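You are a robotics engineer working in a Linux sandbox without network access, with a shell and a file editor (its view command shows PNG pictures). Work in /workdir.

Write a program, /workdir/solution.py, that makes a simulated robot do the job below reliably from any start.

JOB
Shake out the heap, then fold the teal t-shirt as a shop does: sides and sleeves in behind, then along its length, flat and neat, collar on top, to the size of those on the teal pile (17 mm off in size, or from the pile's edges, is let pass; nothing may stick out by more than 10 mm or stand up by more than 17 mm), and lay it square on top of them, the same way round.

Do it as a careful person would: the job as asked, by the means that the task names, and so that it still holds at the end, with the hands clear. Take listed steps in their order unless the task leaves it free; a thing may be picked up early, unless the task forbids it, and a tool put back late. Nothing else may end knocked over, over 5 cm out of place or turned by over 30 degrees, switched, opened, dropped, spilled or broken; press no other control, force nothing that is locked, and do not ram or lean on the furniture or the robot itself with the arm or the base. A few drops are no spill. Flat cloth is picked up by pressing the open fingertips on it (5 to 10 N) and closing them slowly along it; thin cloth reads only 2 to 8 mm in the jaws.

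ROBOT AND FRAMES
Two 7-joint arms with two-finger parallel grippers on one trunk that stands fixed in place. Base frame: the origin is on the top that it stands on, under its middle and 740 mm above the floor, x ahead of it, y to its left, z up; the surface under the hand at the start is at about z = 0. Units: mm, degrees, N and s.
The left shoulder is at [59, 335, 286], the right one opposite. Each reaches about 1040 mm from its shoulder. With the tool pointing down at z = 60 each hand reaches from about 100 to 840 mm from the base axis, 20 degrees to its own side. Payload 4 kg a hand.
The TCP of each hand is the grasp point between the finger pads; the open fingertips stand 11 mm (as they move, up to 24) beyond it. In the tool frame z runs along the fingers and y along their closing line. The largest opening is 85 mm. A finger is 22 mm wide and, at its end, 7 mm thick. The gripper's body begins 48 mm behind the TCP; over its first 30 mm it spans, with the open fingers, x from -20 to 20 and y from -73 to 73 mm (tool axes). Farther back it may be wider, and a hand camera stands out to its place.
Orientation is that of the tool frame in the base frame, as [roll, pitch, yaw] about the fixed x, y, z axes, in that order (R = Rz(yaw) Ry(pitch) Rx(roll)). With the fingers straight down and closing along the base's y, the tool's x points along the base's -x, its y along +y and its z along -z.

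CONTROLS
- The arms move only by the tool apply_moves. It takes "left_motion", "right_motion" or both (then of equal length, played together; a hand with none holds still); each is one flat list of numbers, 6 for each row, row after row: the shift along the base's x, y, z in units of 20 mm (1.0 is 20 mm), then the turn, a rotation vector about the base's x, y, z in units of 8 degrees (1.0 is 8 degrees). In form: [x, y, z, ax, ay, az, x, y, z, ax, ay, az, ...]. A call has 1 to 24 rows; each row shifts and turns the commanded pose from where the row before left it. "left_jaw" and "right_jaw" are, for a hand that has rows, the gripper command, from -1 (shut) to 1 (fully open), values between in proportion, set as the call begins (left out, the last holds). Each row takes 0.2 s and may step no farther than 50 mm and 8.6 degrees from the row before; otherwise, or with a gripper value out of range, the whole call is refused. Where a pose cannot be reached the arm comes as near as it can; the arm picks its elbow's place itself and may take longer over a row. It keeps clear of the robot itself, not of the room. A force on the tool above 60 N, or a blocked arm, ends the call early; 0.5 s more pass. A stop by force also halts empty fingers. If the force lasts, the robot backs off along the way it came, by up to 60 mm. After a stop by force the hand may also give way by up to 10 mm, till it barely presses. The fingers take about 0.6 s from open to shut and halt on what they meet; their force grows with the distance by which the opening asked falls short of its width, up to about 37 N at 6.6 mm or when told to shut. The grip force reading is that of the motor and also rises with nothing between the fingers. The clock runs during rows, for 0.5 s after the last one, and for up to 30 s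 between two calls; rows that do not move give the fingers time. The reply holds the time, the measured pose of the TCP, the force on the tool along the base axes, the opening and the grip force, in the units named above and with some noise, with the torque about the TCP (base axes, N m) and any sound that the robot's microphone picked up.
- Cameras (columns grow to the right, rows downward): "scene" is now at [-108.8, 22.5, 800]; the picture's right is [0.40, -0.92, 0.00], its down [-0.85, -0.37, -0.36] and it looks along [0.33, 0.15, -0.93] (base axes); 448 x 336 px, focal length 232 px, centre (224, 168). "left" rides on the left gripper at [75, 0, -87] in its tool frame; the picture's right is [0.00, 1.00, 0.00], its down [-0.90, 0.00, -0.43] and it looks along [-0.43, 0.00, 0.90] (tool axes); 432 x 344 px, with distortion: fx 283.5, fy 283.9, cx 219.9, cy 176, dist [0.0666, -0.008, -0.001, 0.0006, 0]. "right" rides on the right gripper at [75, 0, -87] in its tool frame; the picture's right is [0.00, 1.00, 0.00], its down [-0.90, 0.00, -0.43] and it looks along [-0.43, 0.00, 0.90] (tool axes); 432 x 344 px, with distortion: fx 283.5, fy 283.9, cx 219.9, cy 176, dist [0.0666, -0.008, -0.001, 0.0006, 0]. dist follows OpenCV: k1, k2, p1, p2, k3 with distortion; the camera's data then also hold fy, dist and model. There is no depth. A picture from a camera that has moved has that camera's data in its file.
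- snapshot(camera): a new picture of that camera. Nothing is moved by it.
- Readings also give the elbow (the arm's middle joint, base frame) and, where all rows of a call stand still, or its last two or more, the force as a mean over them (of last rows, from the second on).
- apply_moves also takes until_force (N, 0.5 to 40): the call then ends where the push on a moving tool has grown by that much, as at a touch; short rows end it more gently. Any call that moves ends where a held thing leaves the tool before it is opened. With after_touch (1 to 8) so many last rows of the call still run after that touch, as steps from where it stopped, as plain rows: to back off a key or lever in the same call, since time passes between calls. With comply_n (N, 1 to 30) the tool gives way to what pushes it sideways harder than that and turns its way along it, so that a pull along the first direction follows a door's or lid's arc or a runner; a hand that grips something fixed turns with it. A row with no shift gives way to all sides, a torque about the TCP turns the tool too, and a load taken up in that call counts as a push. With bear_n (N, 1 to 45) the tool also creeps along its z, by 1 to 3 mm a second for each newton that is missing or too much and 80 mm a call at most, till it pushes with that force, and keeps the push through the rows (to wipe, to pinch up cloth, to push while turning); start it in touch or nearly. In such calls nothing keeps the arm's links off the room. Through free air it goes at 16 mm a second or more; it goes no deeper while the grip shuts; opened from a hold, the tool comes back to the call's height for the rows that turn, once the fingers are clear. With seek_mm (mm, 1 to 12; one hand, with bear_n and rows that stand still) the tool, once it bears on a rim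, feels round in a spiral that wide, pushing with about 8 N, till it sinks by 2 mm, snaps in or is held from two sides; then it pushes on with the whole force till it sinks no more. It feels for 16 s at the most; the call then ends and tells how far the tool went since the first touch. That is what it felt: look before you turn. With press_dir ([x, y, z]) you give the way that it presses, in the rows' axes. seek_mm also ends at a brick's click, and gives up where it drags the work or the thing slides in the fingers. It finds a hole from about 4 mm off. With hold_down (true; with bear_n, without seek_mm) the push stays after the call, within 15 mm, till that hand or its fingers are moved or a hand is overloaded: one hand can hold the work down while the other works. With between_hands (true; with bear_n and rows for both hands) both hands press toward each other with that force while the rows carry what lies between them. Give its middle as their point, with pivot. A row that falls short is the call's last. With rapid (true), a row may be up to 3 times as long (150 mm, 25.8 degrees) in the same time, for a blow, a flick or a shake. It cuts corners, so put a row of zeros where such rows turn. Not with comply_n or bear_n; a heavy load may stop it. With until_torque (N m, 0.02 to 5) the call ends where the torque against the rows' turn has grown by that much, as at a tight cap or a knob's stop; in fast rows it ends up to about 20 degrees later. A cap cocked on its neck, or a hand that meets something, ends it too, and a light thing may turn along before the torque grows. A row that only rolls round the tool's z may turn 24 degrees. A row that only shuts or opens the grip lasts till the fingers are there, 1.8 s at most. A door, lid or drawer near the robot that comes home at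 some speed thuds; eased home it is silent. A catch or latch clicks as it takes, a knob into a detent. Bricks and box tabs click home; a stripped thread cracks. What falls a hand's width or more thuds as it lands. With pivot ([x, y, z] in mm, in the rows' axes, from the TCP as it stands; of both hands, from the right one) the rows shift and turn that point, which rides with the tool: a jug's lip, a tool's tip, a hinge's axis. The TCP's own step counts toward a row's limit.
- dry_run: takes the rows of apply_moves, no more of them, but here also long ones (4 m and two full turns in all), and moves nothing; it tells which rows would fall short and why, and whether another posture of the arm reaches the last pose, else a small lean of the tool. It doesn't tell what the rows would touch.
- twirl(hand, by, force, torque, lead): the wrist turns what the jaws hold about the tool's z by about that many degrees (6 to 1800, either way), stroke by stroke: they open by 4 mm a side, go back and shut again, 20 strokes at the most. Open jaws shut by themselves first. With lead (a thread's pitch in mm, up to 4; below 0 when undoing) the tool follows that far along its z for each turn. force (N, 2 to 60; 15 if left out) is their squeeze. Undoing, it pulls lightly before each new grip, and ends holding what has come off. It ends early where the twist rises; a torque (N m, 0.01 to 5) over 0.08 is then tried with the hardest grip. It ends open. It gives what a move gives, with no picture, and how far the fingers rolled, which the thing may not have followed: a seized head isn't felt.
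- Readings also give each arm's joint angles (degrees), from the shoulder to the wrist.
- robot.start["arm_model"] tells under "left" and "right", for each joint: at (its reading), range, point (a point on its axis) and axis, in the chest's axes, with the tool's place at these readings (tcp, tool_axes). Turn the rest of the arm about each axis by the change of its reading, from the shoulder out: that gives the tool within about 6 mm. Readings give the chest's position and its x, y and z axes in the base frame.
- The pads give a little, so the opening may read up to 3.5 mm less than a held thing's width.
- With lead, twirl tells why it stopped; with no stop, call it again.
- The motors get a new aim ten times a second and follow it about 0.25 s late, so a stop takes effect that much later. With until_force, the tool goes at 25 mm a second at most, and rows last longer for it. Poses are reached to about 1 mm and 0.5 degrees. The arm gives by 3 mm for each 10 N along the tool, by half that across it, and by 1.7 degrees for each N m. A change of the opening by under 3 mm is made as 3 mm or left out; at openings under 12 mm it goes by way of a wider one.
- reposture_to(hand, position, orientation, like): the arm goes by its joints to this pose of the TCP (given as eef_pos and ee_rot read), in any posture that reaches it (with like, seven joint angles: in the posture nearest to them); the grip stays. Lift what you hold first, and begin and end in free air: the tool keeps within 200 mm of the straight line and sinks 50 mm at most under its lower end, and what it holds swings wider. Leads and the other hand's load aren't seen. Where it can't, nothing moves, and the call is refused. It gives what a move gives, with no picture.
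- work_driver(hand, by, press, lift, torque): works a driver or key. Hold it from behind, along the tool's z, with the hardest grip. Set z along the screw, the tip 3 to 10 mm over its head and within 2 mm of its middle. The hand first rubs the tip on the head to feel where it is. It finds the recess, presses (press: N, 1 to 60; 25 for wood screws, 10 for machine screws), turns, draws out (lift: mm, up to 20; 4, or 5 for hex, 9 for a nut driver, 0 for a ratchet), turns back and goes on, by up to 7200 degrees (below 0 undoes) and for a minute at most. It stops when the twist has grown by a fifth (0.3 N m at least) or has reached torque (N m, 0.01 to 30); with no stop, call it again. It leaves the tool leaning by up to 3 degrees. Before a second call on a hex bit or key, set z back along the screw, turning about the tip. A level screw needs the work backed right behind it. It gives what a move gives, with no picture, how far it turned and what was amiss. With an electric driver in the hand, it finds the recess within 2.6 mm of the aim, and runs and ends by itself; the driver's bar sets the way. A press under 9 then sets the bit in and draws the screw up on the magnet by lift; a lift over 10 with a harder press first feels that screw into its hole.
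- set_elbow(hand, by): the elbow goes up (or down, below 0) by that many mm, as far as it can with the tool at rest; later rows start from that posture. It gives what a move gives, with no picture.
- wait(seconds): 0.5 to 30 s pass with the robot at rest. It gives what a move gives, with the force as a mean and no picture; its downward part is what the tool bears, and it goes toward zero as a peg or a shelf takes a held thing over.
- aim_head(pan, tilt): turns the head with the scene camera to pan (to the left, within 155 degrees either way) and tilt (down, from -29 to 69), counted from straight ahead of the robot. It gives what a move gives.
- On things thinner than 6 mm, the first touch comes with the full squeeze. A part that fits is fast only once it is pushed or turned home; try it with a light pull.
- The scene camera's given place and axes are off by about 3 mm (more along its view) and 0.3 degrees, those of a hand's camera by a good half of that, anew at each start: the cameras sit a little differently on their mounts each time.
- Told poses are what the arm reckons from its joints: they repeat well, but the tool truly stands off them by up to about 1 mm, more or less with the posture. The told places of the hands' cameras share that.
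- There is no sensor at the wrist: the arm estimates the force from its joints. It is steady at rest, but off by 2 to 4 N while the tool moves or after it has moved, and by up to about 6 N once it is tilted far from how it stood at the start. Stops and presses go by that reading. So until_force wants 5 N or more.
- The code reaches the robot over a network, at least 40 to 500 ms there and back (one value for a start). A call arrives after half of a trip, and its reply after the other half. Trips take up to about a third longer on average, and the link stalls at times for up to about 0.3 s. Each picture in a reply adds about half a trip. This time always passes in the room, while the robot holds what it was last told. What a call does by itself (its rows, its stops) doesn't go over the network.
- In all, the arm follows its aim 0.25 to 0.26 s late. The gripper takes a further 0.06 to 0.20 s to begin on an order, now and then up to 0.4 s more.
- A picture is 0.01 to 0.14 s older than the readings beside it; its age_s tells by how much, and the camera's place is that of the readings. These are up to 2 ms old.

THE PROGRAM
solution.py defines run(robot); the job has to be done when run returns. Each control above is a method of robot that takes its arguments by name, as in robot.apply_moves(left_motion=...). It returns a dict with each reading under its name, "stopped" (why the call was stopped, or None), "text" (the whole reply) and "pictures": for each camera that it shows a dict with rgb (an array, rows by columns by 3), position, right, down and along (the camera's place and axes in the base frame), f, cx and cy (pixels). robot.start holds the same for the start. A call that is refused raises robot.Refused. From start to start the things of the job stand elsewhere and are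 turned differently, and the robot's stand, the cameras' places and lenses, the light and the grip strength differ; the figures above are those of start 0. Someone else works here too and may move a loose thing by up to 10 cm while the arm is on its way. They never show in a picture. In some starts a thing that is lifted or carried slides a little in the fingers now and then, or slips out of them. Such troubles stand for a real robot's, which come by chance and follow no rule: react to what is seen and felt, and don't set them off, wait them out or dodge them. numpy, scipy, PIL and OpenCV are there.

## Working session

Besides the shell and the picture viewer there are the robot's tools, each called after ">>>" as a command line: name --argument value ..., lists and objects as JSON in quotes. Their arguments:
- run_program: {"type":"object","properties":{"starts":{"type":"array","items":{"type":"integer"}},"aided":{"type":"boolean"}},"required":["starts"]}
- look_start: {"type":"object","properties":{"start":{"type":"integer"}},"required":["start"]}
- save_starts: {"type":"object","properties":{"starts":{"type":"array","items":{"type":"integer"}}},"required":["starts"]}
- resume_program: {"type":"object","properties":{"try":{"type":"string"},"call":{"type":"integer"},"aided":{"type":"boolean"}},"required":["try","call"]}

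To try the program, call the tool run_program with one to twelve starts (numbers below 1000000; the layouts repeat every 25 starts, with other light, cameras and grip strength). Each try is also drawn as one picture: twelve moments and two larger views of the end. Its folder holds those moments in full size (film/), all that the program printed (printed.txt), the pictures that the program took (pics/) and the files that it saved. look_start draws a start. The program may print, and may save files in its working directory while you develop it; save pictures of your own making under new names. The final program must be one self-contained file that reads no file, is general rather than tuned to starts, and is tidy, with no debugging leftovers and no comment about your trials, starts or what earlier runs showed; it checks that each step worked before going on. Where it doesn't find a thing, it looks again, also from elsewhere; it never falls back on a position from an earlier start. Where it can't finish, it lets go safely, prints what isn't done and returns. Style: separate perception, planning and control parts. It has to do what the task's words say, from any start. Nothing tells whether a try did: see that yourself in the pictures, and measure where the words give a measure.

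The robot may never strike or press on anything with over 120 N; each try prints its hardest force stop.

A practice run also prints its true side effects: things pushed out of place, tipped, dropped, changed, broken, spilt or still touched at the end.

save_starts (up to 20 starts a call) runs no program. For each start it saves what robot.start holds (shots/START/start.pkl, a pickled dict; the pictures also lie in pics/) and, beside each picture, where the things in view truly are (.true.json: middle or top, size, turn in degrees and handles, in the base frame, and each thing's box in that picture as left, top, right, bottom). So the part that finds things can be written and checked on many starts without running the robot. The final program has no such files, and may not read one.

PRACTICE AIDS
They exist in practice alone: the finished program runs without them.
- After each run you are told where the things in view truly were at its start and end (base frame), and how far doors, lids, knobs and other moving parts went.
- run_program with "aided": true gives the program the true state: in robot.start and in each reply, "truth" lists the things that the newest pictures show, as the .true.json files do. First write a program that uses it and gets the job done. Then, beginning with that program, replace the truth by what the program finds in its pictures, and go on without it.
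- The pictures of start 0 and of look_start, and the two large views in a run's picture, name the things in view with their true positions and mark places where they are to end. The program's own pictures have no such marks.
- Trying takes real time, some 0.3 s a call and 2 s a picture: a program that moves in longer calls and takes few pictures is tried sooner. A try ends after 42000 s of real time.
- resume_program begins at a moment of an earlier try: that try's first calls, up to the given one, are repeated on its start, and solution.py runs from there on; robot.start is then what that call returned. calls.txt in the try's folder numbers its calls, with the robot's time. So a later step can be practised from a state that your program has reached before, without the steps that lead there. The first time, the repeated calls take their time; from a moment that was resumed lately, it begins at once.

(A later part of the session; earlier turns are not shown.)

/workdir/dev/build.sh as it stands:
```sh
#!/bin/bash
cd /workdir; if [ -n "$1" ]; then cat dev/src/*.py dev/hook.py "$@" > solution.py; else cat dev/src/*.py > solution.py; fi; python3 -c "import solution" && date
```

>>> run_program --starts '[0,1,3,5,6,7,13,14]' --aided true

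```text
start 0: the program crashed; ended at 0 s after 0 calls; force stops 0; side effects: none; picture: runs/011_start0/film.png
truly, at the start (base frame, mm): teal t-shirt middle [160.0, 76.0, 32.0], its own corners (two of the hem, then the upper outer ends) [[89.0, 40.0, 1.0], [152.0, 76.0, 1.0], [245.0, 5.0, 1.0], [79.0, 124.0, 1.0]], the middle of its top edge [246.0, 88.0, 5.0], 21% lying open; folded teal t-shirt middle [261.0, 286.0, 52.0], turned -73.0 degrees; folded teal t-shirt middle [273.0, 288.0, 31.0], turned -72.0 degrees; folded teal t-shirt middle [265.0, 293.0, 10.0], turned -75.0 degrees; yellow duster middle [440.0, -420.0, 20.0], its own corners [[502.0, -412.0, 1.0], [578.0, -475.0, 17.0], [341.0, -525.0, 2.0], [389.0, -329.0, 1.0]], 27% lying open
truly, at the end (base frame, mm): teal t-shirt middle [160.0, 76.0, 32.0], its own corners (two of the hem, then the upper outer ends) [[89.0, 40.0, 1.0], [152.0, 76.0, 1.0], [245.0, 5.0, 1.0], [79.0, 124.0, 1.0]], the middle of its top edge [246.0, 88.0, 5.0], 21% lying open; folded teal t-shirt middle [261.0, 286.0, 52.0], turned -73.0 degrees; folded teal t-shirt middle [273.0, 288.0, 31.0], turned -72.0 degrees; folded teal t-shirt middle [265.0, 293.0, 10.0], turned -75.0 degrees; yellow duster middle [440.0, -420.0, 20.0], its own corners [[502.0, -412.0, 1.0], [578.0, -475.0, 17.0], [341.0, -525.0, 2.0], [389.0, -329.0, 1.0]], 27% lying open
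Traceback (most recent call last):
  File "solution.py", line 1084
    def main(robot):
SyntaxError: expected 'except' or 'finally' block

start 1: the program crashed; ended at 0 s after 0 calls; force stops 0; side effects: none; picture: runs/011_start1/film.png
truly, at the start (base frame, mm): teal t-shirt middle [221.0, 181.0, 32.0], its own corners (two of the hem, then the upper outer ends) [[142.0, 186.0, 1.0], [215.0, 185.0, 1.0], [258.0, 77.0, 1.0], [176.0, 264.0, 1.0]], the middle of its top edge [302.0, 148.0, 5.0], 21% lying open; folded teal t-shirt middle [231.0, 576.0, 52.0], turned -97.0 degrees; folded teal t-shirt middle [240.0, 569.0, 31.0], turned -95.0 degrees; folded teal t-shirt middle [235.0, 573.0, 10.0], turned -98.0 degrees; yellow duster middle [440.0, -220.0, 20.0], its own corners [[502.0, -212.0, 1.0], [578.0, -275.0, 17.0], [341.0, -324.0, 2.0], [389.0, -129.0, 1.0]], 27% lying open
truly, at the end (base frame, mm): teal t-shirt middle [221.0, 181.0, 32.0], its own corners (two of the hem, then the upper outer ends) [[142.0, 186.0, 1.0], [215.0, 185.0, 1.0], [258.0, 77.0, 1.0], [176.0, 264.0, 1.0]], the middle of its top edge [302.0, 148.0, 5.0], 21% lying open; folded teal t-shirt middle [231.0, 576.0, 52.0], turned -97.0 degrees; folded teal t-shirt middle [240.0, 569.0, 31.0], turned -95.0 degrees; folded teal t-shirt middle [235.0, 573.0, 10.0], turned -98.0 degrees; yellow duster middle [440.0, -220.0, 20.0], its own corners [[502.0, -212.0, 1.0], [578.0, -275.0, 17.0], [341.0, -324.0, 2.0], [389.0, -129.0, 1.0]], 27% lying open
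Traceback (most recent call last):
  File "solution.py", line 1084
    def main(robot):
SyntaxError: expected 'except' or 'finally' block

start 3: the program crashed; ended at 0 s after 0 calls; force stops 0; side effects: none; picture: runs/011_start3/film.png
truly, at the start (base frame, mm): teal t-shirt middle [235.0, 314.0, 32.0], its own corners (two of the hem, then the upper outer ends) [[156.0, 309.0, 1.0], [228.0, 318.0, 1.0], [285.0, 216.0, 1.0], [179.0, 391.0, 1.0]], the middle of its top edge [319.0, 292.0, 5.0], 20% lying open; folded teal t-shirt middle [267.0, 587.0, 52.0], turned -86.0 degrees; folded teal t-shirt middle [280.0, 590.0, 31.0], turned -84.0 degrees; folded teal t-shirt middle [273.0, 593.0, 10.0], turned -87.0 degrees; yellow duster middle [440.0, -170.0, 20.0], its own corners [[502.0, -162.0, 1.0], [578.0, -225.0, 17.0], [341.0, -275.0, 2.0], [389.0, -79.0, 1.0]], 27% lying open
truly, at the end (base frame, mm): teal t-shirt middle [235.0, 314.0, 32.0], its own corners (two of the hem, then the upper outer ends) [[156.0, 309.0, 1.0], [228.0, 318.0, 1.0], [285.0, 216.0, 1.0], [179.0, 391.0, 1.0]], the middle of its top edge [319.0, 292.0, 5.0], 20% lying open; folded teal t-shirt middle [267.0, 587.0, 52.0], turned -86.0 degrees; folded teal t-shirt middle [280.0, 590.0, 31.0], turned -84.0 degrees; folded teal t-shirt middle [273.0, 593.0, 10.0], turned -87.0 degrees; yellow duster middle [440.0, -170.0, 20.0], its own corners [[502.0, -162.0, 1.0], [578.0, -225.0, 17.0], [341.0, -275.0, 2.0], [389.0, -79.0, 1.0]], 27% lying open
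Traceback (most recent call last):
  File "solution.py", line 1084
    def main(robot):
SyntaxError: expected 'except' or 'finally' block

start 5: the program crashed; ended at 0 s after 0 calls; force stops 0; side effects: none; picture: runs/011_start5/film.png
truly, at the start (base frame, mm): teal t-shirt middle [219.0, 62.0, 32.0], its own corners (two of the hem, then the upper outer ends) [[140.0, 71.0, 1.0], [213.0, 66.0, 1.0], [250.0, -44.0, 1.0], [178.0, 147.0, 1.0]], the middle of its top edge [297.0, 24.0, 5.0], 21% lying open; folded teal t-shirt middle [255.0, 320.0, 52.0], turned -85.0 degrees; folded teal t-shirt middle [268.0, 323.0, 31.0], turned -84.0 degrees; yellow duster middle [440.0, -420.0, 20.0], its own corners [[502.0, -412.0, 1.0], [578.0, -475.0, 17.0], [341.0, -525.0, 2.0], [389.0, -329.0, 1.0]], 27% lying open; folded teal t-shirt middle [261.0, 326.0, 10.0], turned -87.0 degrees
truly, at the end (base frame, mm): teal t-shirt middle [219.0, 62.0, 32.0], its own corners (two of the hem, then the upper outer ends) [[140.0, 71.0, 1.0], [213.0, 66.0, 1.0], [250.0, -44.0, 1.0], [178.0, 147.0, 1.0]], the middle of its top edge [297.0, 24.0, 5.0], 21% lying open; folded teal t-shirt middle [255.0, 320.0, 52.0], turned -85.0 degrees; folded teal t-shirt middle [268.0, 323.0, 31.0], turned -84.0 degrees; yellow duster middle [440.0, -420.0, 20.0], its own corners [[502.0, -412.0, 1.0], [578.0, -475.0, 17.0], [341.0, -525.0, 2.0], [389.0, -329.0, 1.0]], 27% lying open; folded teal t-shirt middle [261.0, 326.0, 10.0], turned -87.0 degrees
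Traceback (most recent call last):
  File "solution.py", line 1084
    def main(robot):
SyntaxError: expected 'except' or 'finally' block

start 6: the program crashed; ended at 0 s after 0 calls; force stops 0; side effects: none; picture: runs/011_start6/film.png
truly, at the start (base frame, mm): teal t-shirt middle [243.0, 221.0, 32.0], its own corners (two of the hem, then the upper outer ends) [[169.0, 193.0, 1.0], [236.0, 222.0, 1.0], [319.0, 141.0, 1.0], [168.0, 278.0, 1.0]], the middle of its top edge [330.0, 223.0, 5.0], 21% lying open; yellow duster middle [440.0, -220.0, 20.0], its own corners [[502.0, -212.0, 1.0], [578.0, -275.0, 17.0], [341.0, -325.0, 2.0], [389.0, -129.0, 1.0]], 27% lying open; folded teal t-shirt middle [135.0, 564.0, 52.0], turned -75.0 degrees; folded teal t-shirt middle [147.0, 567.0, 31.0], turned -73.0 degrees; folded teal t-shirt middle [140.0, 572.0, 10.0], turned -76.0 degrees
truly, at the end (base frame, mm): teal t-shirt middle [243.0, 221.0, 32.0], its own corners (two of the hem, then the upper outer ends) [[169.0, 193.0, 1.0], [236.0, 222.0, 1.0], [319.0, 141.0, 1.0], [168.0, 278.0, 1.0]], the middle of its top edge [330.0, 223.0, 5.0], 21% lying open; yellow duster middle [440.0, -220.0, 20.0], its own corners [[502.0, -212.0, 1.0], [578.0, -275.0, 17.0], [341.0, -325.0, 2.0], [389.0, -129.0, 1.0]], 27% lying open; folded teal t-shirt middle [135.0, 564.0, 52.0], turned -75.0 degrees; folded teal t-shirt middle [147.0, 567.0, 31.0], turned -73.0 degrees; folded teal t-shirt middle [140.0, 572.0, 10.0], turned -76.0 degrees
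Traceback (most recent call last):
  File "solution.py", line 1084
    def main(robot):
SyntaxError: expected 'except' or 'finally' block

start 7: the program crashed; ended at 0 s after 0 calls; force stops 0; side effects: none; picture: runs/011_start7/film.png
truly, at the start (base frame, mm): teal t-shirt middle [219.0, -14.0, 32.0], its own corners (two of the hem, then the upper outer ends) [[148.0, -50.0, 1.0], [211.0, -14.0, 1.0], [304.0, -85.0, 1.0], [138.0, 34.0, 1.0]], the middle of its top edge [305.0, -2.0, 5.0], 20% lying open; yellow duster middle [440.0, -520.0, 20.0], its own corners [[502.0, -512.0, 1.0], [578.0, -575.0, 17.0], [341.0, -624.0, 2.0], [389.0, -429.0, 1.0]], 27% lying open; folded teal t-shirt middle [237.0, 169.0, 52.0], turned -101.0 degrees; folded teal t-shirt middle [246.0, 158.0, 31.0], turned -100.0 degrees; folded teal t-shirt middle [241.0, 166.0, 10.0], turned -103.0 degrees
truly, at the end (base frame, mm): teal t-shirt middle [219.0, -14.0, 32.0], its own corners (two of the hem, then the upper outer ends) [[148.0, -50.0, 1.0], [211.0, -14.0, 1.0], [304.0, -85.0, 1.0], [138.0, 34.0, 1.0]], the middle of its top edge [305.0, -2.0, 5.0], 20% lying open; yellow duster middle [440.0, -520.0, 20.0], its own corners [[502.0, -512.0, 1.0], [578.0, -575.0, 17.0], [341.0, -624.0, 2.0], [389.0, -429.0, 1.0]], 27% lying open; folded teal t-shirt middle [237.0, 169.0, 52.0], turned -101.0 degrees; folded teal t-shirt middle [246.0, 158.0, 31.0], turned -100.0 degrees; folded teal t-shirt middle [241.0, 166.0, 10.0], turned -103.0 degrees
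Traceback (most recent call last):
  File "solution.py", line 1084
    def main(robot):
SyntaxError: expected 'except' or 'finally' block

start 13: the program crashed; ended at 0 s after 0 calls; force stops 0; side effects: none; picture: runs/011_start13/film.png
truly, at the start (base frame, mm): teal t-shirt middle [246.0, 279.0, 32.0], its own corners (two of the hem, then the upper outer ends) [[170.0, 302.0, 1.0], [241.0, 284.0, 1.0], [258.0, 169.0, 1.0], [222.0, 370.0, 1.0]], the middle of its top edge [317.0, 227.0, 5.0], 21% lying open; yellow duster middle [440.0, -220.0, 20.0], its own corners [[502.0, -212.0, 1.0], [578.0, -275.0, 17.0], [341.0, -325.0, 2.0], [389.0, -129.0, 1.0]], 27% lying open; folded teal t-shirt middle [125.0, 548.0, 52.0], turned -71.0 degrees
truly, at the end (base frame, mm): teal t-shirt middle [246.0, 279.0, 32.0], its own corners (two of the hem, then the upper outer ends) [[170.0, 302.0, 1.0], [241.0, 284.0, 1.0], [258.0, 169.0, 1.0], [222.0, 370.0, 1.0]], the middle of its top edge [317.0, 227.0, 5.0], 21% lying open; yellow duster middle [440.0, -220.0, 20.0], its own corners [[502.0, -212.0, 1.0], [578.0, -275.0, 17.0], [341.0, -325.0, 2.0], [389.0, -129.0, 1.0]], 27% lying open; folded teal t-shirt middle [125.0, 548.0, 52.0], turned -71.0 degrees
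Traceback (most recent call last):
  File "solution.py", line 1084
    def main(robot):
SyntaxError: expected 'except' or 'finally' block

start 14: the program crashed; ended at 0 s after 0 calls; force stops 0; side effects: none; picture: runs/011_start14/film.png
truly, at the start (base frame, mm): teal t-shirt middle [254.0, 244.0, 32.0], its own corners (two of the hem, then the upper outer ends) [[179.0, 272.0, 1.0], [249.0, 250.0, 1.0], [259.0, 134.0, 1.0], [235.0, 337.0, 1.0]], the middle of its top edge [321.0, 189.0, 5.0], 21% lying open; folded teal t-shirt middle [229.0, 592.0, 52.0], turned -59.0 degrees; folded teal t-shirt middle [238.0, 591.0, 31.0], turned -58.0 degrees; yellow duster middle [440.0, -170.0, 20.0], its own corners [[502.0, -162.0, 1.0], [578.0, -225.0, 17.0], [341.0, -274.0, 2.0], [389.0, -79.0, 1.0]], 27% lying open; folded teal t-shirt middle [231.0, 592.0, 10.0], turned -61.0 degrees
truly, at the end (base frame, mm): teal t-shirt middle [254.0, 244.0, 32.0], its own corners (two of the hem, then the upper outer ends) [[179.0, 272.0, 1.0], [249.0, 250.0, 1.0], [259.0, 134.0, 1.0], [235.0, 337.0, 1.0]], the middle of its top edge [321.0, 189.0, 5.0], 21% lying open; folded teal t-shirt middle [229.0, 592.0, 52.0], turned -59.0 degrees; folded teal t-shirt middle [238.0, 591.0, 31.0], turned -58.0 degrees; yellow duster middle [440.0, -170.0, 20.0], its own corners [[502.0, -162.0, 1.0], [578.0, -225.0, 17.0], [341.0, -274.0, 2.0], [389.0, -79.0, 1.0]], 27% lying open; folded teal t-shirt middle [231.0, 592.0, 10.0], turned -61.0 degrees
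Traceback (most recent call last):
  File "solution.py", line 1084
    def main(robot):
SyntaxError: expected 'except' or 'finally' block
```

```bash
cd /workdir; echo "    except Exception: log(traceback.format_exc()); print('failed',traceback.format_exc()[-100:])" >> dev/hook.py; dev/build.sh dev/e9.py
```

```text
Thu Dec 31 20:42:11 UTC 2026
```

>>> run_program --starts '[0,3,5,7,13,14]' --aided true

```text
start 0: the program ran to its end; ended at 61 s after 27 calls; force stops 0; side effects: none; picture: runs/012_start0/film.png
truly, at the start (base frame, mm): teal t-shirt middle [160.0, 76.0, 32.0], its own corners (two of the hem, then the upper outer ends) [[89.0, 40.0, 1.0], [152.0, 76.0, 1.0], [245.0, 5.0, 1.0], [79.0, 124.0, 1.0]], the middle of its top edge [246.0, 88.0, 5.0], 21% lying open; folded teal t-shirt middle [261.0, 286.0, 52.0], turned -73.0 degrees; folded teal t-shirt middle [273.0, 288.0, 31.0], turned -72.0 degrees; folded teal t-shirt middle [265.0, 293.0, 10.0], turned -75.0 degrees; yellow duster middle [440.0, -420.0, 20.0], its own corners [[502.0, -412.0, 1.0], [578.0, -475.0, 17.0], [341.0, -525.0, 2.0], [389.0, -329.0, 1.0]], 27% lying open
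truly, at the end (base frame, mm): teal t-shirt middle [160.0, 76.0, 32.0], its own corners (two of the hem, then the upper outer ends) [[89.0, 40.0, 1.0], [152.0, 76.0, 1.0], [245.0, 5.0, 1.0], [79.0, 124.0, 1.0]], the middle of its top edge [246.0, 88.0, 5.0], 21% lying open; folded teal t-shirt middle [261.0, 286.0, 52.0], turned -73.0 degrees; folded teal t-shirt middle [273.0, 288.0, 31.0], turned -72.0 degrees; folded teal t-shirt middle [265.0, 293.0, 10.0], turned -75.0 degrees
done

start 3: the program ran to its end; ended at 64 s after 27 calls; force stops 0; side effects: none; picture: runs/012_start3/film.png
truly, at the start (base frame, mm): teal t-shirt middle [235.0, 314.0, 32.0], its own corners (two of the hem, then the upper outer ends) [[156.0, 309.0, 1.0], [228.0, 318.0, 1.0], [285.0, 216.0, 1.0], [179.0, 391.0, 1.0]], the middle of its top edge [319.0, 292.0, 5.0], 20% lying open; folded teal t-shirt middle [267.0, 587.0, 52.0], turned -86.0 degrees; folded teal t-shirt middle [280.0, 590.0, 31.0], turned -84.0 degrees; folded teal t-shirt middle [273.0, 593.0, 10.0], turned -87.0 degrees; yellow duster middle [440.0, -170.0, 20.0], its own corners [[502.0, -162.0, 1.0], [578.0, -225.0, 17.0], [341.0, -275.0, 2.0], [389.0, -79.0, 1.0]], 27% lying open
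truly, at the end (base frame, mm): teal t-shirt middle [235.0, 314.0, 32.0], its own corners (two of the hem, then the upper outer ends) [[156.0, 309.0, 1.0], [228.0, 318.0, 1.0], [285.0, 216.0, 1.0], [179.0, 391.0, 1.0]], the middle of its top edge [319.0, 292.0, 5.0], 20% lying open; folded teal t-shirt middle [267.0, 587.0, 52.0], turned -86.0 degrees; folded teal t-shirt middle [280.0, 590.0, 31.0], turned -84.0 degrees; folded teal t-shirt middle [273.0, 593.0, 10.0], turned -87.0 degrees
done

start 5: the program ran to its end; ended at 63 s after 27 calls; force stops 0; side effects: none; picture: runs/012_start5/film.png
truly, at the start (base frame, mm): teal t-shirt middle [219.0, 62.0, 32.0], its own corners (two of the hem, then the upper outer ends) [[140.0, 71.0, 1.0], [213.0, 66.0, 1.0], [250.0, -44.0, 1.0], [178.0, 147.0, 1.0]], the middle of its top edge [297.0, 24.0, 5.0], 21% lying open; folded teal t-shirt middle [255.0, 320.0, 52.0], turned -85.0 degrees; folded teal t-shirt middle [268.0, 323.0, 31.0], turned -84.0 degrees; yellow duster middle [440.0, -420.0, 20.0], its own corners [[502.0, -412.0, 1.0], [578.0, -475.0, 17.0], [341.0, -525.0, 2.0], [389.0, -329.0, 1.0]], 27% lying open; folded teal t-shirt middle [261.0, 326.0, 10.0], turned -87.0 degrees
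truly, at the end (base frame, mm): teal t-shirt middle [219.0, 62.0, 32.0], its own corners (two of the hem, then the upper outer ends) [[140.0, 71.0, 1.0], [213.0, 66.0, 1.0], [250.0, -44.0, 1.0], [178.0, 147.0, 1.0]], the middle of its top edge [297.0, 24.0, 5.0], 21% lying open; folded teal t-shirt middle [255.0, 320.0, 52.0], turned -85.0 degrees; folded teal t-shirt middle [268.0, 323.0, 31.0], turned -84.0 degrees; folded teal t-shirt middle [261.0, 326.0, 10.0], turned -87.0 degrees
done

start 7: the program ran to its end; ended at 53 s after 27 calls; force stops 0; side effects: none; picture: runs/012_start7/film.png
truly, at the start (base frame, mm): teal t-shirt middle [219.0, -14.0, 32.0], its own corners (two of the hem, then the upper outer ends) [[148.0, -50.0, 1.0], [211.0, -14.0, 1.0], [304.0, -85.0, 1.0], [138.0, 34.0, 1.0]], the middle of its top edge [305.0, -2.0, 5.0], 20% lying open; yellow duster middle [440.0, -520.0, 20.0], its own corners [[502.0, -512.0, 1.0], [578.0, -575.0, 17.0], [341.0, -624.0, 2.0], [389.0, -429.0, 1.0]], 27% lying open; folded teal t-shirt middle [237.0, 169.0, 52.0], turned -101.0 degrees; folded teal t-shirt middle [246.0, 158.0, 31.0], turned -100.0 degrees; folded teal t-shirt middle [241.0, 166.0, 10.0], turned -103.0 degrees
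truly, at the end (base frame, mm): teal t-shirt middle [219.0, -14.0, 32.0], its own corners (two of the hem, then the upper outer ends) [[148.0, -50.0, 1.0], [211.0, -14.0, 1.0], [304.0, -85.0, 1.0], [138.0, 34.0, 1.0]], the middle of its top edge [305.0, -2.0, 5.0], 20% lying open; folded teal t-shirt middle [237.0, 169.0, 52.0], turned -101.0 degrees; folded teal t-shirt middle [246.0, 158.0, 31.0], turned -100.0 degrees; folded teal t-shirt middle [241.0, 166.0, 10.0], turned -103.0 degrees
done

start 13: the program ran to its end; ended at 56 s after 27 calls; force stops 0; side effects: none; picture: runs/012_start13/film.png
truly, at the start (base frame, mm): teal t-shirt middle [246.0, 279.0, 32.0], its own corners (two of the hem, then the upper outer ends) [[170.0, 302.0, 1.0], [241.0, 284.0, 1.0], [258.0, 169.0, 1.0], [222.0, 370.0, 1.0]], the middle of its top edge [317.0, 227.0, 5.0], 21% lying open; yellow duster middle [440.0, -220.0, 20.0], its own corners [[502.0, -212.0, 1.0], [578.0, -275.0, 17.0], [341.0, -325.0, 2.0], [389.0, -129.0, 1.0]], 27% lying open; folded teal t-shirt middle [125.0, 548.0, 52.0], turned -71.0 degrees
truly, at the end (base frame, mm): teal t-shirt middle [246.0, 279.0, 32.0], its own corners (two of the hem, then the upper outer ends) [[170.0, 302.0, 1.0], [241.0, 284.0, 1.0], [258.0, 169.0, 1.0], [222.0, 370.0, 1.0]], the middle of its top edge [317.0, 227.0, 5.0], 21% lying open; folded teal t-shirt middle [125.0, 548.0, 52.0], turned -71.0 degrees; folded teal t-shirt middle [135.0, 549.0, 31.0], turned -70.0 degrees; folded teal t-shirt middle [128.0, 554.0, 10.0], turned -73.0 degrees
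done

start 14: the program ran to its end; ended at 56 s after 27 calls; force stops 0; side effects: none; picture: runs/012_start14/film.png
truly, at the start (base frame, mm): teal t-shirt middle [254.0, 244.0, 32.0], its own corners (two of the hem, then the upper outer ends) [[179.0, 272.0, 1.0], [249.0, 250.0, 1.0], [259.0, 134.0, 1.0], [235.0, 337.0, 1.0]], the middle of its top edge [321.0, 189.0, 5.0], 21% lying open; folded teal t-shirt middle [229.0, 592.0, 52.0], turned -59.0 degrees; folded teal t-shirt middle [238.0, 591.0, 31.0], turned -58.0 degrees; yellow duster middle [440.0, -170.0, 20.0], its own corners [[502.0, -162.0, 1.0], [578.0, -225.0, 17.0], [341.0, -274.0, 2.0], [389.0, -79.0, 1.0]], 27% lying open; folded teal t-shirt middle [231.0, 592.0, 10.0], turned -61.0 degrees
truly, at the end (base frame, mm): teal t-shirt middle [254.0, 244.0, 32.0], its own corners (two of the hem, then the upper outer ends) [[179.0, 272.0, 1.0], [249.0, 250.0, 1.0], [259.0, 134.0, 1.0], [235.0, 337.0, 1.0]], the middle of its top edge [321.0, 189.0, 5.0], 21% lying open; folded teal t-shirt middle [229.0, 592.0, 52.0], turned -59.0 degrees; folded teal t-shirt middle [238.0, 591.0, 31.0], turned -58.0 degrees
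done
```

```bash
cd /workdir; ls runs | tail -20; for f in runs/012_start*/log.txt; do echo == $f; grep -A1 -B1 -E "TROUBLE|  ! " $f | cut -c1-260 | head -40; done
```

```text
010_start2
010_start3
010_start4
010_start5
010_start6
010_start7
011_start0
011_start1
011_start13
011_start14
011_start3
011_start5
011_start6
011_start7
012_start0
012_start13
012_start14
012_start3
012_start5
012_start7
== runs/012_start0/log.txt
== runs/012_start13/log.txt
== runs/012_start14/log.txt
== runs/012_start3/log.txt
== runs/012_start5/log.txt
== runs/012_start7/log.txt
```

```bash
cd /workdir; cat dev/src/a_head.py dev/src/c_plan.py dev/src/d_control.py
```

```text
"""Shake out a heaped t-shirt, fold it as a shop does and lay it on the pile.

Lengths are in mm and angles in degrees, in the robot's base frame.
"""
import itertools
from dataclasses import dataclass

import cv2
import numpy as np
from scipy import ndimage
from scipy.spatial.transform import Rotation

HANDS = ("left", "right")
SIDE = {"left": 1, "right": -1}
OTHER = {"left": "right", "right": "left"}
SHOULDER = {"left": np.array([60.0, 330.0, 286.0]), "right": np.array([60.0, -330.0, 286.0])}
WRIST_TO_TCP = 310.0
CAMERA_ON_TOOL = np.array([75.0, 0.0, -87.0])
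CAMERA_TILT = 25.5
CLEAR_VIEW = 9.5
WIDE_OPEN = 85.0
PINCH_OPENING = 32.0


class Setback(Exception):
    """A step did not give what it should."""


def unit(v):
    v = np.asarray(v, float)
    return v / max(np.linalg.norm(v), 1e-9)


def heading(angle):
    return np.array([np.cos(np.radians(angle)), np.sin(np.radians(angle))])


def bearing(v):
    return float(np.degrees(np.arctan2(v[1], v[0])))


def left_of(v):
    return np.array([-v[1], v[0]])


def wrap(angle):
    return (angle + 180.0) % 360.0 - 180.0


def distance(a, b):
    return float(np.linalg.norm(np.asarray(a, float) - b))


# A pose is [x, y, z, yaw, lean_x, lean_y]. The yaw is counted on through full
# turns, and the lean is the way in which the fingers point off the vertical.
FINGERS_DOWN = Rotation.from_euler("xyz", [180, 0, 180], degrees=True)


def pose(xy, z, yaw, lean=(0.0, 0.0)):
    return np.array([xy[0], xy[1], z, yaw, lean[0], lean[1]], float)


def leaning(lean):
    lean = np.asarray(lean, float)
    return Rotation.from_rotvec(np.stack([lean[..., 1], -lean[..., 0], 0 * lean[..., 0]], axis=-1), degrees=True)


def rotation_of(p):
    return leaning(p[..., 4:]) * Rotation.from_rotvec(p[..., 3:4] * [0.0, 0.0, 1.0], degrees=True) * FINGERS_DOWN


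def shifted(p, xy=(0.0, 0.0), z=0.0):
    return p + np.array([xy[0], xy[1], z, 0.0, 0.0, 0.0])


def wrist_of(p):
    return p[..., :3] - WRIST_TO_TCP * leaning(p[..., 4:]).apply([0.0, 0.0, -1.0])


# --------------------------------------------------------------------------
# Planning
# --------------------------------------------------------------------------

UPPER_ARM, FOREARM = 420.8, 314.4
LONGEST_REACH = 945.0
LEANS = np.array([v for v in itertools.product(np.arange(-63.0, 64.0, 3.0), repeat=2) if np.hypot(*v) <= 63])
POSTS = [(np.zeros(2), 66.0), (SHOULDER["left"][:2], 48.0), (SHOULDER["right"][:2], 48.0)]
BALL_RADII = np.array([11, 11, 20, 20, 30, 46, 48, 50, 54, 58, 54, 54, 58, 62, 60, 60], float)
HAND_BALLS = 10


def azimuth(hand, xy):
    way = np.asarray(xy)[..., :2] - SHOULDER[hand][:2]
    return np.degrees(np.arctan2(way[..., 1], way[..., 0]))


def in_roll_range(hand, xy, yaw):
    """The same yaw, counted so that it lies within the range of the wrist's roll."""
    out = azimuth(hand, xy)
    return out + SIDE[hand] * ((SIDE[hand] * (yaw - out)) % 360.0)


def roll_room(hand, poses):
    """How far the yaw is from the ends of the wrist's roll."""
    return 180.0 - abs(SIDE[hand] * (poses[..., 3] - azimuth(hand, wrist_of(poses))) - 180.0)


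def elbow_for(hand, wrist):
    """The elbow's highest place."""
    span = wrist - SHOULDER[hand]
    far = np.linalg.norm(span, axis=-1, keepdims=True)
    out = span / far
    along = (UPPER_ARM ** 2 - FOREARM ** 2 + far ** 2) / (2 * far)
    up = ([0.0, 0.0, 1.0] - out * out[..., 2:]) / np.sqrt(np.maximum(1 - out[..., 2:] ** 2, 1e-6))
    return SHOULDER[hand] + along * out + np.sqrt(np.maximum(UPPER_ARM ** 2 - along ** 2, 100.0)) * up


def upright_joints(hand, p):
    """The joint angles for a pose, with the elbow at its highest."""
    mirror = np.diag([1.0, SIDE[hand], 1.0])
    wrist = wrist_of(p)
    elbow = elbow_for(hand, wrist)
    turn = SIDE[hand] * azimuth(hand, wrist)
    out = np.r_[heading(azimuth(hand, wrist)), 0.0]
    upper, fore = [np.degrees(np.arctan2(link @ out, link[2])) for link in (elbow - SHOULDER[hand], wrist - elbow)]
    forearm = Rotation.from_euler("ZY", [turn, fore], degrees=True)
    twist, bend, roll = (forearm.inv() * Rotation.from_matrix(mirror @ rotation_of(p).as_matrix() @ mirror)).as_euler("ZYZ", degrees=True)
    return np.array([-turn, upper, 0.0, fore - upper, twist, bend, wrap(roll + 180.0)])


def balls_of(hand, poses, opening):
    """The middles of the balls that stand for hand and arm in each of the poses."""
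    tip, knuckle = opening / 2.0, opening / 2.0 + 22.0
    on_tool = np.array([[0, tip, 12], [0, -tip, 12], [0, knuckle, -45], [0, -knuckle, -45], [78, 0, -98],
                        [0, 0, -100], [0, 0, -150], [0, 0, -200], [0, 0, -255], [0, 0, -WRIST_TO_TCP]])
    on_hand = poses[:, None, :3] + np.einsum("nij,kj->nki", rotation_of(poses).as_matrix(), on_tool)
    wrist = on_hand[:, -1]
    elbow = elbow_for(hand, wrist)
    on_arm = [wrist + share * (elbow - wrist) for share in (0.25, 0.5, 0.75, 1.0)]
    on_arm += [elbow + share * (SHOULDER[hand] - elbow) for share in (0.25, 0.5)]
    return np.concatenate([on_hand, np.stack(on_arm, axis=1)], axis=1)


def strain(hand, poses, balls, room):
    """For each pose: by how much it is out of easy reach, or too near the wall, the posts or the pile."""
    wrist, elbow = balls[:, HAND_BALLS - 1], balls[:, HAND_BALLS + 3]
    span = wrist - SHOULDER[hand]
    far = np.linalg.norm(span, axis=1)
    bend = np.degrees(np.arccos(np.clip(((wrist - elbow) * (poses[:, :3] - wrist)).sum(axis=1) / FOREARM / WRIST_TO_TCP, -1, 1)))
    faults = [266.0 - far, far - 714.0, bend - 108.0, 150.0 - np.hypot(span[:, 0], span[:, 1]), -60.0 - span[:, 0],
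              16.0 - roll_room(hand, poses)]
    centres, radii = balls[:, :HAND_BALLS], BALL_RADII[:HAND_BALLS]
    gaps = [np.linalg.norm(centres[..., :2] - middle, axis=-1) - radius for middle, radius in POSTS]
    if room:
        pile = room.pile
        local = abs((centres[..., :2] - pile.middle) @ np.c_[pile.up, left_of(pile.up)])
        beyond = np.dstack([local - [pile.length / 2 + 8, pile.width / 2 + 10], centres[..., 2] - pile.top + 12])
        gaps += [room.wall - 6.0 - centres[..., 0], np.linalg.norm(np.maximum(beyond, 0.0), axis=-1)]
    faults.append(3.0 - np.min(np.array(gaps) - radii, axis=(0, 2)))
    return np.maximum(faults, 0.0).sum(axis=0)


def choose(choices, opening, room):
    """Takes for each hand, out of (poses, costs), the cheapest that fit together; also gives their strain."""
    ranked = {}
    for hand, (poses, costs) in choices.items():
        balls = balls_of(hand, poses, opening)
        strains = strain(hand, poses, balls, room)
        order = np.argsort(costs + 100.0 * strains)[:240]
        ranked[hand] = (poses[order], costs[order], strains[order], balls[order].astype(np.float32))
    if len(ranked) == 1:
        return {hand: poses[0] for hand, (poses, *_) in ranked.items()}, ranked[hand][2][0]
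    left, right = ranked["left"], ranked["right"]
    best = (np.inf, 0, 0, 0.0)
    for i, balls in enumerate(left[3]):
        if left[1][i] + 100.0 * left[2][i] + right[1].min() >= best[0]:
            break
        apart = np.linalg.norm(balls[:, None] - right[3][:, None], axis=-1) - BALL_RADII[:, None] - BALL_RADII
        strains = left[2][i] + right[2] + np.maximum(22.0 - apart.min(axis=(1, 2)), 0.0)
        costs = left[1][i] + right[1] + 100.0 * strains
        best = min(best, (costs.min(), i, int(costs.argmin()), strains[costs.argmin()]))
    return {"left": left[0][best[1]], "right": right[0][best[2]]}, best[3]


def reaching(wanted, room, opening=0.0):
    """The poses at the wanted places, with as little change of lean and yaw as the arms need."""
    choices = {}
    for hand, p in wanted.items():
        poses = np.tile(p, (len(LEANS) + 1, 1))
        poses[1:, 4:] = LEANS
        out = azimuth(hand, wrist_of(poses))
        poses[:, 3] = out + SIDE[hand] * np.clip(SIDE[hand] * (p[3] - out), 24.0, 336.0)
        change = np.linalg.norm(poses[:, 4:] - p[4:], axis=1)
        choices[hand] = (poses, change + 0.02 * change ** 2 + 0.5 * abs(poses[:, 3] - p[3]))
    return choose(choices, opening, room)[0]


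def ways_through(wanted, room, opening=0.0):
    """`reaching` for every step of the wanted ways."""
    steps = [reaching(dict(zip(wanted, poses)), room, opening) for poses in zip(*wanted.values())]
    return {hand: [step[hand] for step in steps] for hand in wanted}


def camera_poses(places, height, room, towards=None, yaws=None):
    """Poses with each hand's camera over its place and what it looks towards clear of the fingers."""
    choices = {}
    for hand, xy in places.items():
        aside = np.zeros(2) if towards is None else np.degrees(np.arctan(np.subtract(towards, xy) / height))
        wanted = yaws[hand] if yaws else azimuth(hand, xy) + 180.0
        turns = np.arange(-180.0, 180.0, 10.0)
        poses = np.array([pose(xy, height, in_roll_range(hand, xy, wanted + turn),
                               heading(wanted + turn) * (CLEAR_VIEW - CAMERA_TILT) + aside) for turn in turns])
        poses[:, :3] -= rotation_of(poses).apply(CAMERA_ON_TOOL)
        choices[hand] = (poses, abs(turns) + 3.0 * np.maximum(50.0 - roll_room(hand, poses), 0.0))
    return reaching(choose(choices, WIDE_OPEN, room)[0], room, WIDE_OPEN)


def rest_pose(hand):
    return pose((340.0, SIDE[hand] * 520.0), 380.0, SIDE[hand] * 200.0)


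@dataclass
class Pinch:
    """Where to pinch, along which line to close, and how much that line matters."""
    xy: np.ndarray
    closing: np.ndarray
    weight: float = 1.0
    z: float = 0.0
    yaw: float = None
    lean: tuple = (0.0, 0.0)


def pinch_poses(pinches, opening, room):
    """The poses in which the open fingertips just touch down for these pinches, and their strain."""
    choices = {}
    for hand, pinch in pinches.items():
        turn, tilt = [grid.ravel() for grid in np.meshgrid(np.arange(0.0, 360.0, 10.0), np.arange(-36.0, 37.0, 3.0))]
        yaw = in_roll_range(hand, pinch.xy, turn + bearing(pinch.closing) + 90.0)
        ahead, tip, angle = heading(yaw).T, tip_length(opening), np.radians(tilt)
        back = tip * np.sin(angle) - 11.0 * np.cos(angle) * np.tanh(tilt / 10.0)
        poses = np.c_[pinch.xy - back[:, None] * ahead, pinch.z + tip * np.cos(angle) + 11.0 * abs(np.sin(angle)),
                      yaw, tilt[:, None] * ahead]
        off = np.linalg.norm(poses[:, 4:] - pinch.lean, axis=1)
        costs = off + 0.02 * off ** 2 + pinch.weight * abs(wrap(2 * turn)) / 2
        costs += 0.5 * np.maximum(45.0 - roll_room(hand, poses), 0.0)
        costs += 0.02 * abs(yaw - SIDE[hand] * 180.0) if pinch.yaw is None else 0.3 * abs(yaw - pinch.yaw)
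        choices[hand] = (poses, costs)
    return choose(choices, opening, room)


def work_line(room):
    """The y along which the shirt can be spread, hem to the wall, clear of everything else."""
    taken = MAP_XY[room.clutter | room.pile.mask(10.0)]
    taken = taken[(taken[:, 0] > 90) & (taken[:, 0] < room.wall - 50)]
    half = np.where(taken[:, 0] < 320, 225.0, 180.0)
    lines = np.arange(-240.0, 241.0, 5.0)
    overlap = np.array([np.max(half - abs(taken[:, 1] - y)) for y in lines])
    return float(lines[np.argmin(3.0 * np.maximum(overlap, 0.0) + abs(lines))])


def farthest_grips(shirt, room):
    """Two pinches just inside the outline that lie as far apart as the hands can have them."""
    inner = outline_of(largest_part(grown(shirt, -16)))[::3]
    middle = inner.mean(axis=0)
    free = (np.linalg.norm(inner, axis=1) > 108) & ~room.pile.mask(32.0)[cells(inner)]
    fit = {hand: free & (np.linalg.norm(inner - SHOULDER[hand][:2], axis=1) > 122) for hand in HANDS}
    apart = inner[:, None] - inner[None]
    score = np.linalg.norm(apart, axis=-1)
    score *= np.outer(fit["left"], fit["right"]) * (apart[..., 1] > 0.2 * score)
    while score.max() > 90:
        chosen = dict(zip(HANDS, np.unravel_index(np.argmax(score), score.shape)))
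        pinches = {hand: Pinch(inner[i], inner[i] - middle, 0.15) for hand, i in chosen.items()}
        poses, strained = pinch_poses(pinches, PINCH_OPENING, room)
        if strained < 1.0:
            return poses
        near = {hand: np.linalg.norm(inner - inner[i], axis=1) < (10.0 if hand == "left" else 30.0) for hand, i in chosen.items()}
        score *= ~np.outer(near["left"], near["right"])
    raise Setback("there is no place where both hands can take the shirt")


def far_corners(shirt):
    """The outline's far left and far right corners."""
    outline = outline_of(shirt)
    return {hand: outline[np.argmax(outline @ [1.0, 0.6 * SIDE[hand]])] for hand in HANDS}


def arch(start, tips, height, lean, steps=6):
    """The wanted way that turns a flap over: from the pose `start` till the fingertips are at `tips`."""
    end = tips - leaning(lean).apply([0.0, 0.0, -tip_length(0.0)])
    way = []
    for angle in np.linspace(0.0, np.pi, steps + 1)[1:]:
        share = (1 - np.cos(angle)) / 2
        place = start[:3] + share * (end - start[:3]) + [0.0, 0.0, height * np.sin(angle)]
        way.append(pose(place, place[2], start[3], (1 - share) * start[4:] + share * np.asarray(lean)))
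    return way


def laying_way(pile, length, bite, spacing, dip):
    """The wanted ways that draw a folded shirt, hanging by its fold, over the pile's collar edge and lay it down.

    `bite` is the length of shirt in the jaws, and its lower end starts `dip` below the pile's top.
    """
    hang = length - bite
    steps = [(hang + 40.0, hang + 30.0), (hang + 40.0, hang - dip), (hang - dip, hang - dip)]
    steps += [(share * (hang - dip), 20.0 + share * (hang - dip - 20.0)) for share in (0.66, 0.33, 0.0)]
    yaws = {"left": bearing(pile.up) + 270.0, "right": bearing(pile.up) - 90.0}
    ways = {hand: [] for hand in HANDS}
    for ahead, above in steps:
        along, aside = bite - length / 2 + ahead, 0.0
        while distance(pile.point(along, aside - spacing / 2), SHOULDER["right"][:2]) > LONGEST_REACH and aside > -120.0:
            aside -= 5.0
        for hand in HANDS:
            ways[hand].append(pose(pile.point(along, aside + SIDE[hand] * spacing / 2),
                                   pile.top + tip_length(0.0) + above, yaws[hand]))
    return ways


# --------------------------------------------------------------------------
# Control
# --------------------------------------------------------------------------

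class Arms:
    """Moves the hands through poses and keeps track of what was commanded."""

    def __init__(self, robot):
        self.robot = robot
        self.state = robot.start
        self.aim = {}
        self.jaws = {}
        for hand in HANDS:
            self.adopt_measured(hand)

    def position(self, hand):
        return np.array(self.state[hand + "_eef_pos"], float)

    def force(self, hand):
        return np.array(self.state[hand + "_force"], float)

    def width(self, hand):
        return float(self.state[hand + "_grip_width"])

    def adopt_measured(self, hand):
        turn = Rotation.from_euler("xyz", self.state[hand + "_ee_rot"], degrees=True)
        fingers = turn.apply([0.0, 0.0, 1.0])
        lean = unit(fingers[:2]) * np.degrees(np.arccos(np.clip(-fingers[2], -1, 1)))
        yaw = (leaning(lean).inv() * turn * FINGERS_DOWN.inv()).as_rotvec(degrees=True)[2]
        place = self.position(hand)
        roll = self.state[hand + "_joint angles"][6]
        near = azimuth(hand, place) + SIDE[hand] * (180.0 - roll)
        self.aim[hand] = pose(place, place[2], near + wrap(yaw - near), lean)

    def call(self, control, **arguments):
        reply = getattr(self.robot, control)(**arguments)
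        if "left_eef_pos" in reply:
            self.state = reply
        return reply

    def sample(self, ways, step, turn):
        """Cuts the ways of both hands into rows that are played together."""
        ways = {hand: np.vstack([self.aim[hand], way]) for hand, way in ways.items()}
        counts = 1
        for way in ways.values():
            d = np.diff(way, axis=0)
            need = np.maximum(np.linalg.norm(d[:, :3], axis=1) / step,
                              (np.abs(d[:, 3]) + np.hypot(d[:, 4], d[:, 5])) / turn)
            counts = np.maximum(counts, np.ceil(need - 1e-6).astype(int))
        return {hand: [way[0]] + [a + (b - a) * (i + 1) / n
                                  for a, b, n in zip(way, way[1:], counts) for i in range(n)]
                for hand, way in ways.items()}

    @staticmethod
    def rows(poses):
        flat = []
        for a, b in zip(poses, poses[1:]):
            turn = (rotation_of(b) * rotation_of(a).inv()).as_rotvec(degrees=True)
            flat += [float(v) for v in np.r_[(b - a)[:3] / 20.0, turn / 8.0]]
        return flat

    def can(self, ways):
        """Whether the arms reach every pose of these ways."""
        samples = self.sample(ways, 400.0, 100.0)
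        try:
            reply = self.call("dry_run", **{h + "_motion": self.rows(p[:25]) for h, p in samples.items()})
        except self.robot.Refused:
            return False
        return "short" not in reply["text"]

    def move(self, ways, step=45.0, rapid=False, jaws=None, **options):
        """Plays the ways; returns None, or why they were not completed."""
        if rapid:
            options["rapid"] = True
        samples = self.sample(ways, step, 24.0 if rapid else 8.0)
        for hand, opening in (jaws or {}).items():
            options[hand + "_jaw"] = float(np.clip(2.0 * opening / WIDE_OPEN - 1.0, -1, 1))
            self.jaws[hand] = opening
        count = len(next(iter(samples.values()))) - 1
        for first in range(0, count, 24):
            part = {hand: poses[first:first + 25] for hand, poses in samples.items()}
            reply = self.call("apply_moves", **{h + "_motion": self.rows(p) for h, p in part.items()}, **options)
            self.aim.update({hand: poses[-1].copy() for hand, poses in part.items()})
            trouble = reply["stopped"] or ("out of reach" if "out of reach" in reply["text"] else None)
            if trouble or "bear_n" in options:
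                for hand in ways:
                    self.adopt_measured(hand)
            if trouble:
                return trouble
        return None

    def go(self, ways, **options):
        """Like move, for ways that have to be completed."""
        trouble = self.move(ways, **options)
        if trouble:
            raise Setback(trouble)

    def straighten(self, hand):
        """Brings the elbow back to its highest place if it has wandered; for free air only."""
        p = self.aim[hand]
        joints = upright_joints(hand, p)
        if abs(joints - self.state[hand + "_joint angles"])[:3].max() > 14.0:
            try:
                self.call("reposture_to", hand=hand, position=p[:3].tolist(), like=joints.tolist(),
                          orientation=rotation_of(p).as_euler("xyz", degrees=True).tolist())
            except self.robot.Refused:
                return
            self.adopt_measured(hand)

    def travel(self, poses, opening=None):
        """Takes empty hands through free air; if they are held up, by way of their resting places."""
        jaws = None if opening is None else {hand: opening for hand in poses}
        if self.move(poses, step=110.0, rapid=True, jaws=jaws):
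            for hand in HANDS:
                self.rest(hand)
            for hand, p in poses.items():
                self.move({hand: shifted(p, z=max(250.0 - p[2], 0.0))}, step=110.0, rapid=True)
                self.straighten(hand)
                self.go({hand: p})

    def rest(self, hand):
        here = self.aim[hand]
        self.move({hand: [shifted(here, z=max(220.0 - here[2], 0.0)), rest_pose(hand)]}, step=110.0, rapid=True)
        self.straighten(hand)

    def set_jaws(self, hands, opening, rise=0.6, rows=4):
        self.go({hand: [shifted(self.aim[hand], z=rise * (i + 1) / rows) for i in range(rows)] for hand in hands},
                jaws={hand: opening for hand in hands})

    def view(self, camera):
        picture = self.call("snapshot", camera=camera)["pictures"][camera]
        return View(picture, camera, self.state)

    def look_from(self, poses):
        self.travel(poses, WIDE_OPEN)
        views = [self.view(hand) for hand in poses]
        for hand in poses:
            self.straighten(hand)
        return views

    def press(self, poses, force=9.0):
        """Lowers the fingertips on to the cloth till they push with about this force."""
        self.go({hand: [shifted(p, z=40.0), shifted(p, z=9.0)] for hand, p in poses.items()})
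        for _ in range(3):
            ways = {}
            for hand, p in poses.items():
                felt, height = self.force(hand)[2], self.aim[hand][2] - p[2]
                step = -8.5 if felt < 4.0 and height > 5.0 else (felt - force) * 0.3
                if abs(step) > 1.0 and height + step > -3.5:
                    ways[hand] = shifted(self.aim[hand], z=step)
            if not ways:
                break
            self.go(ways)
```

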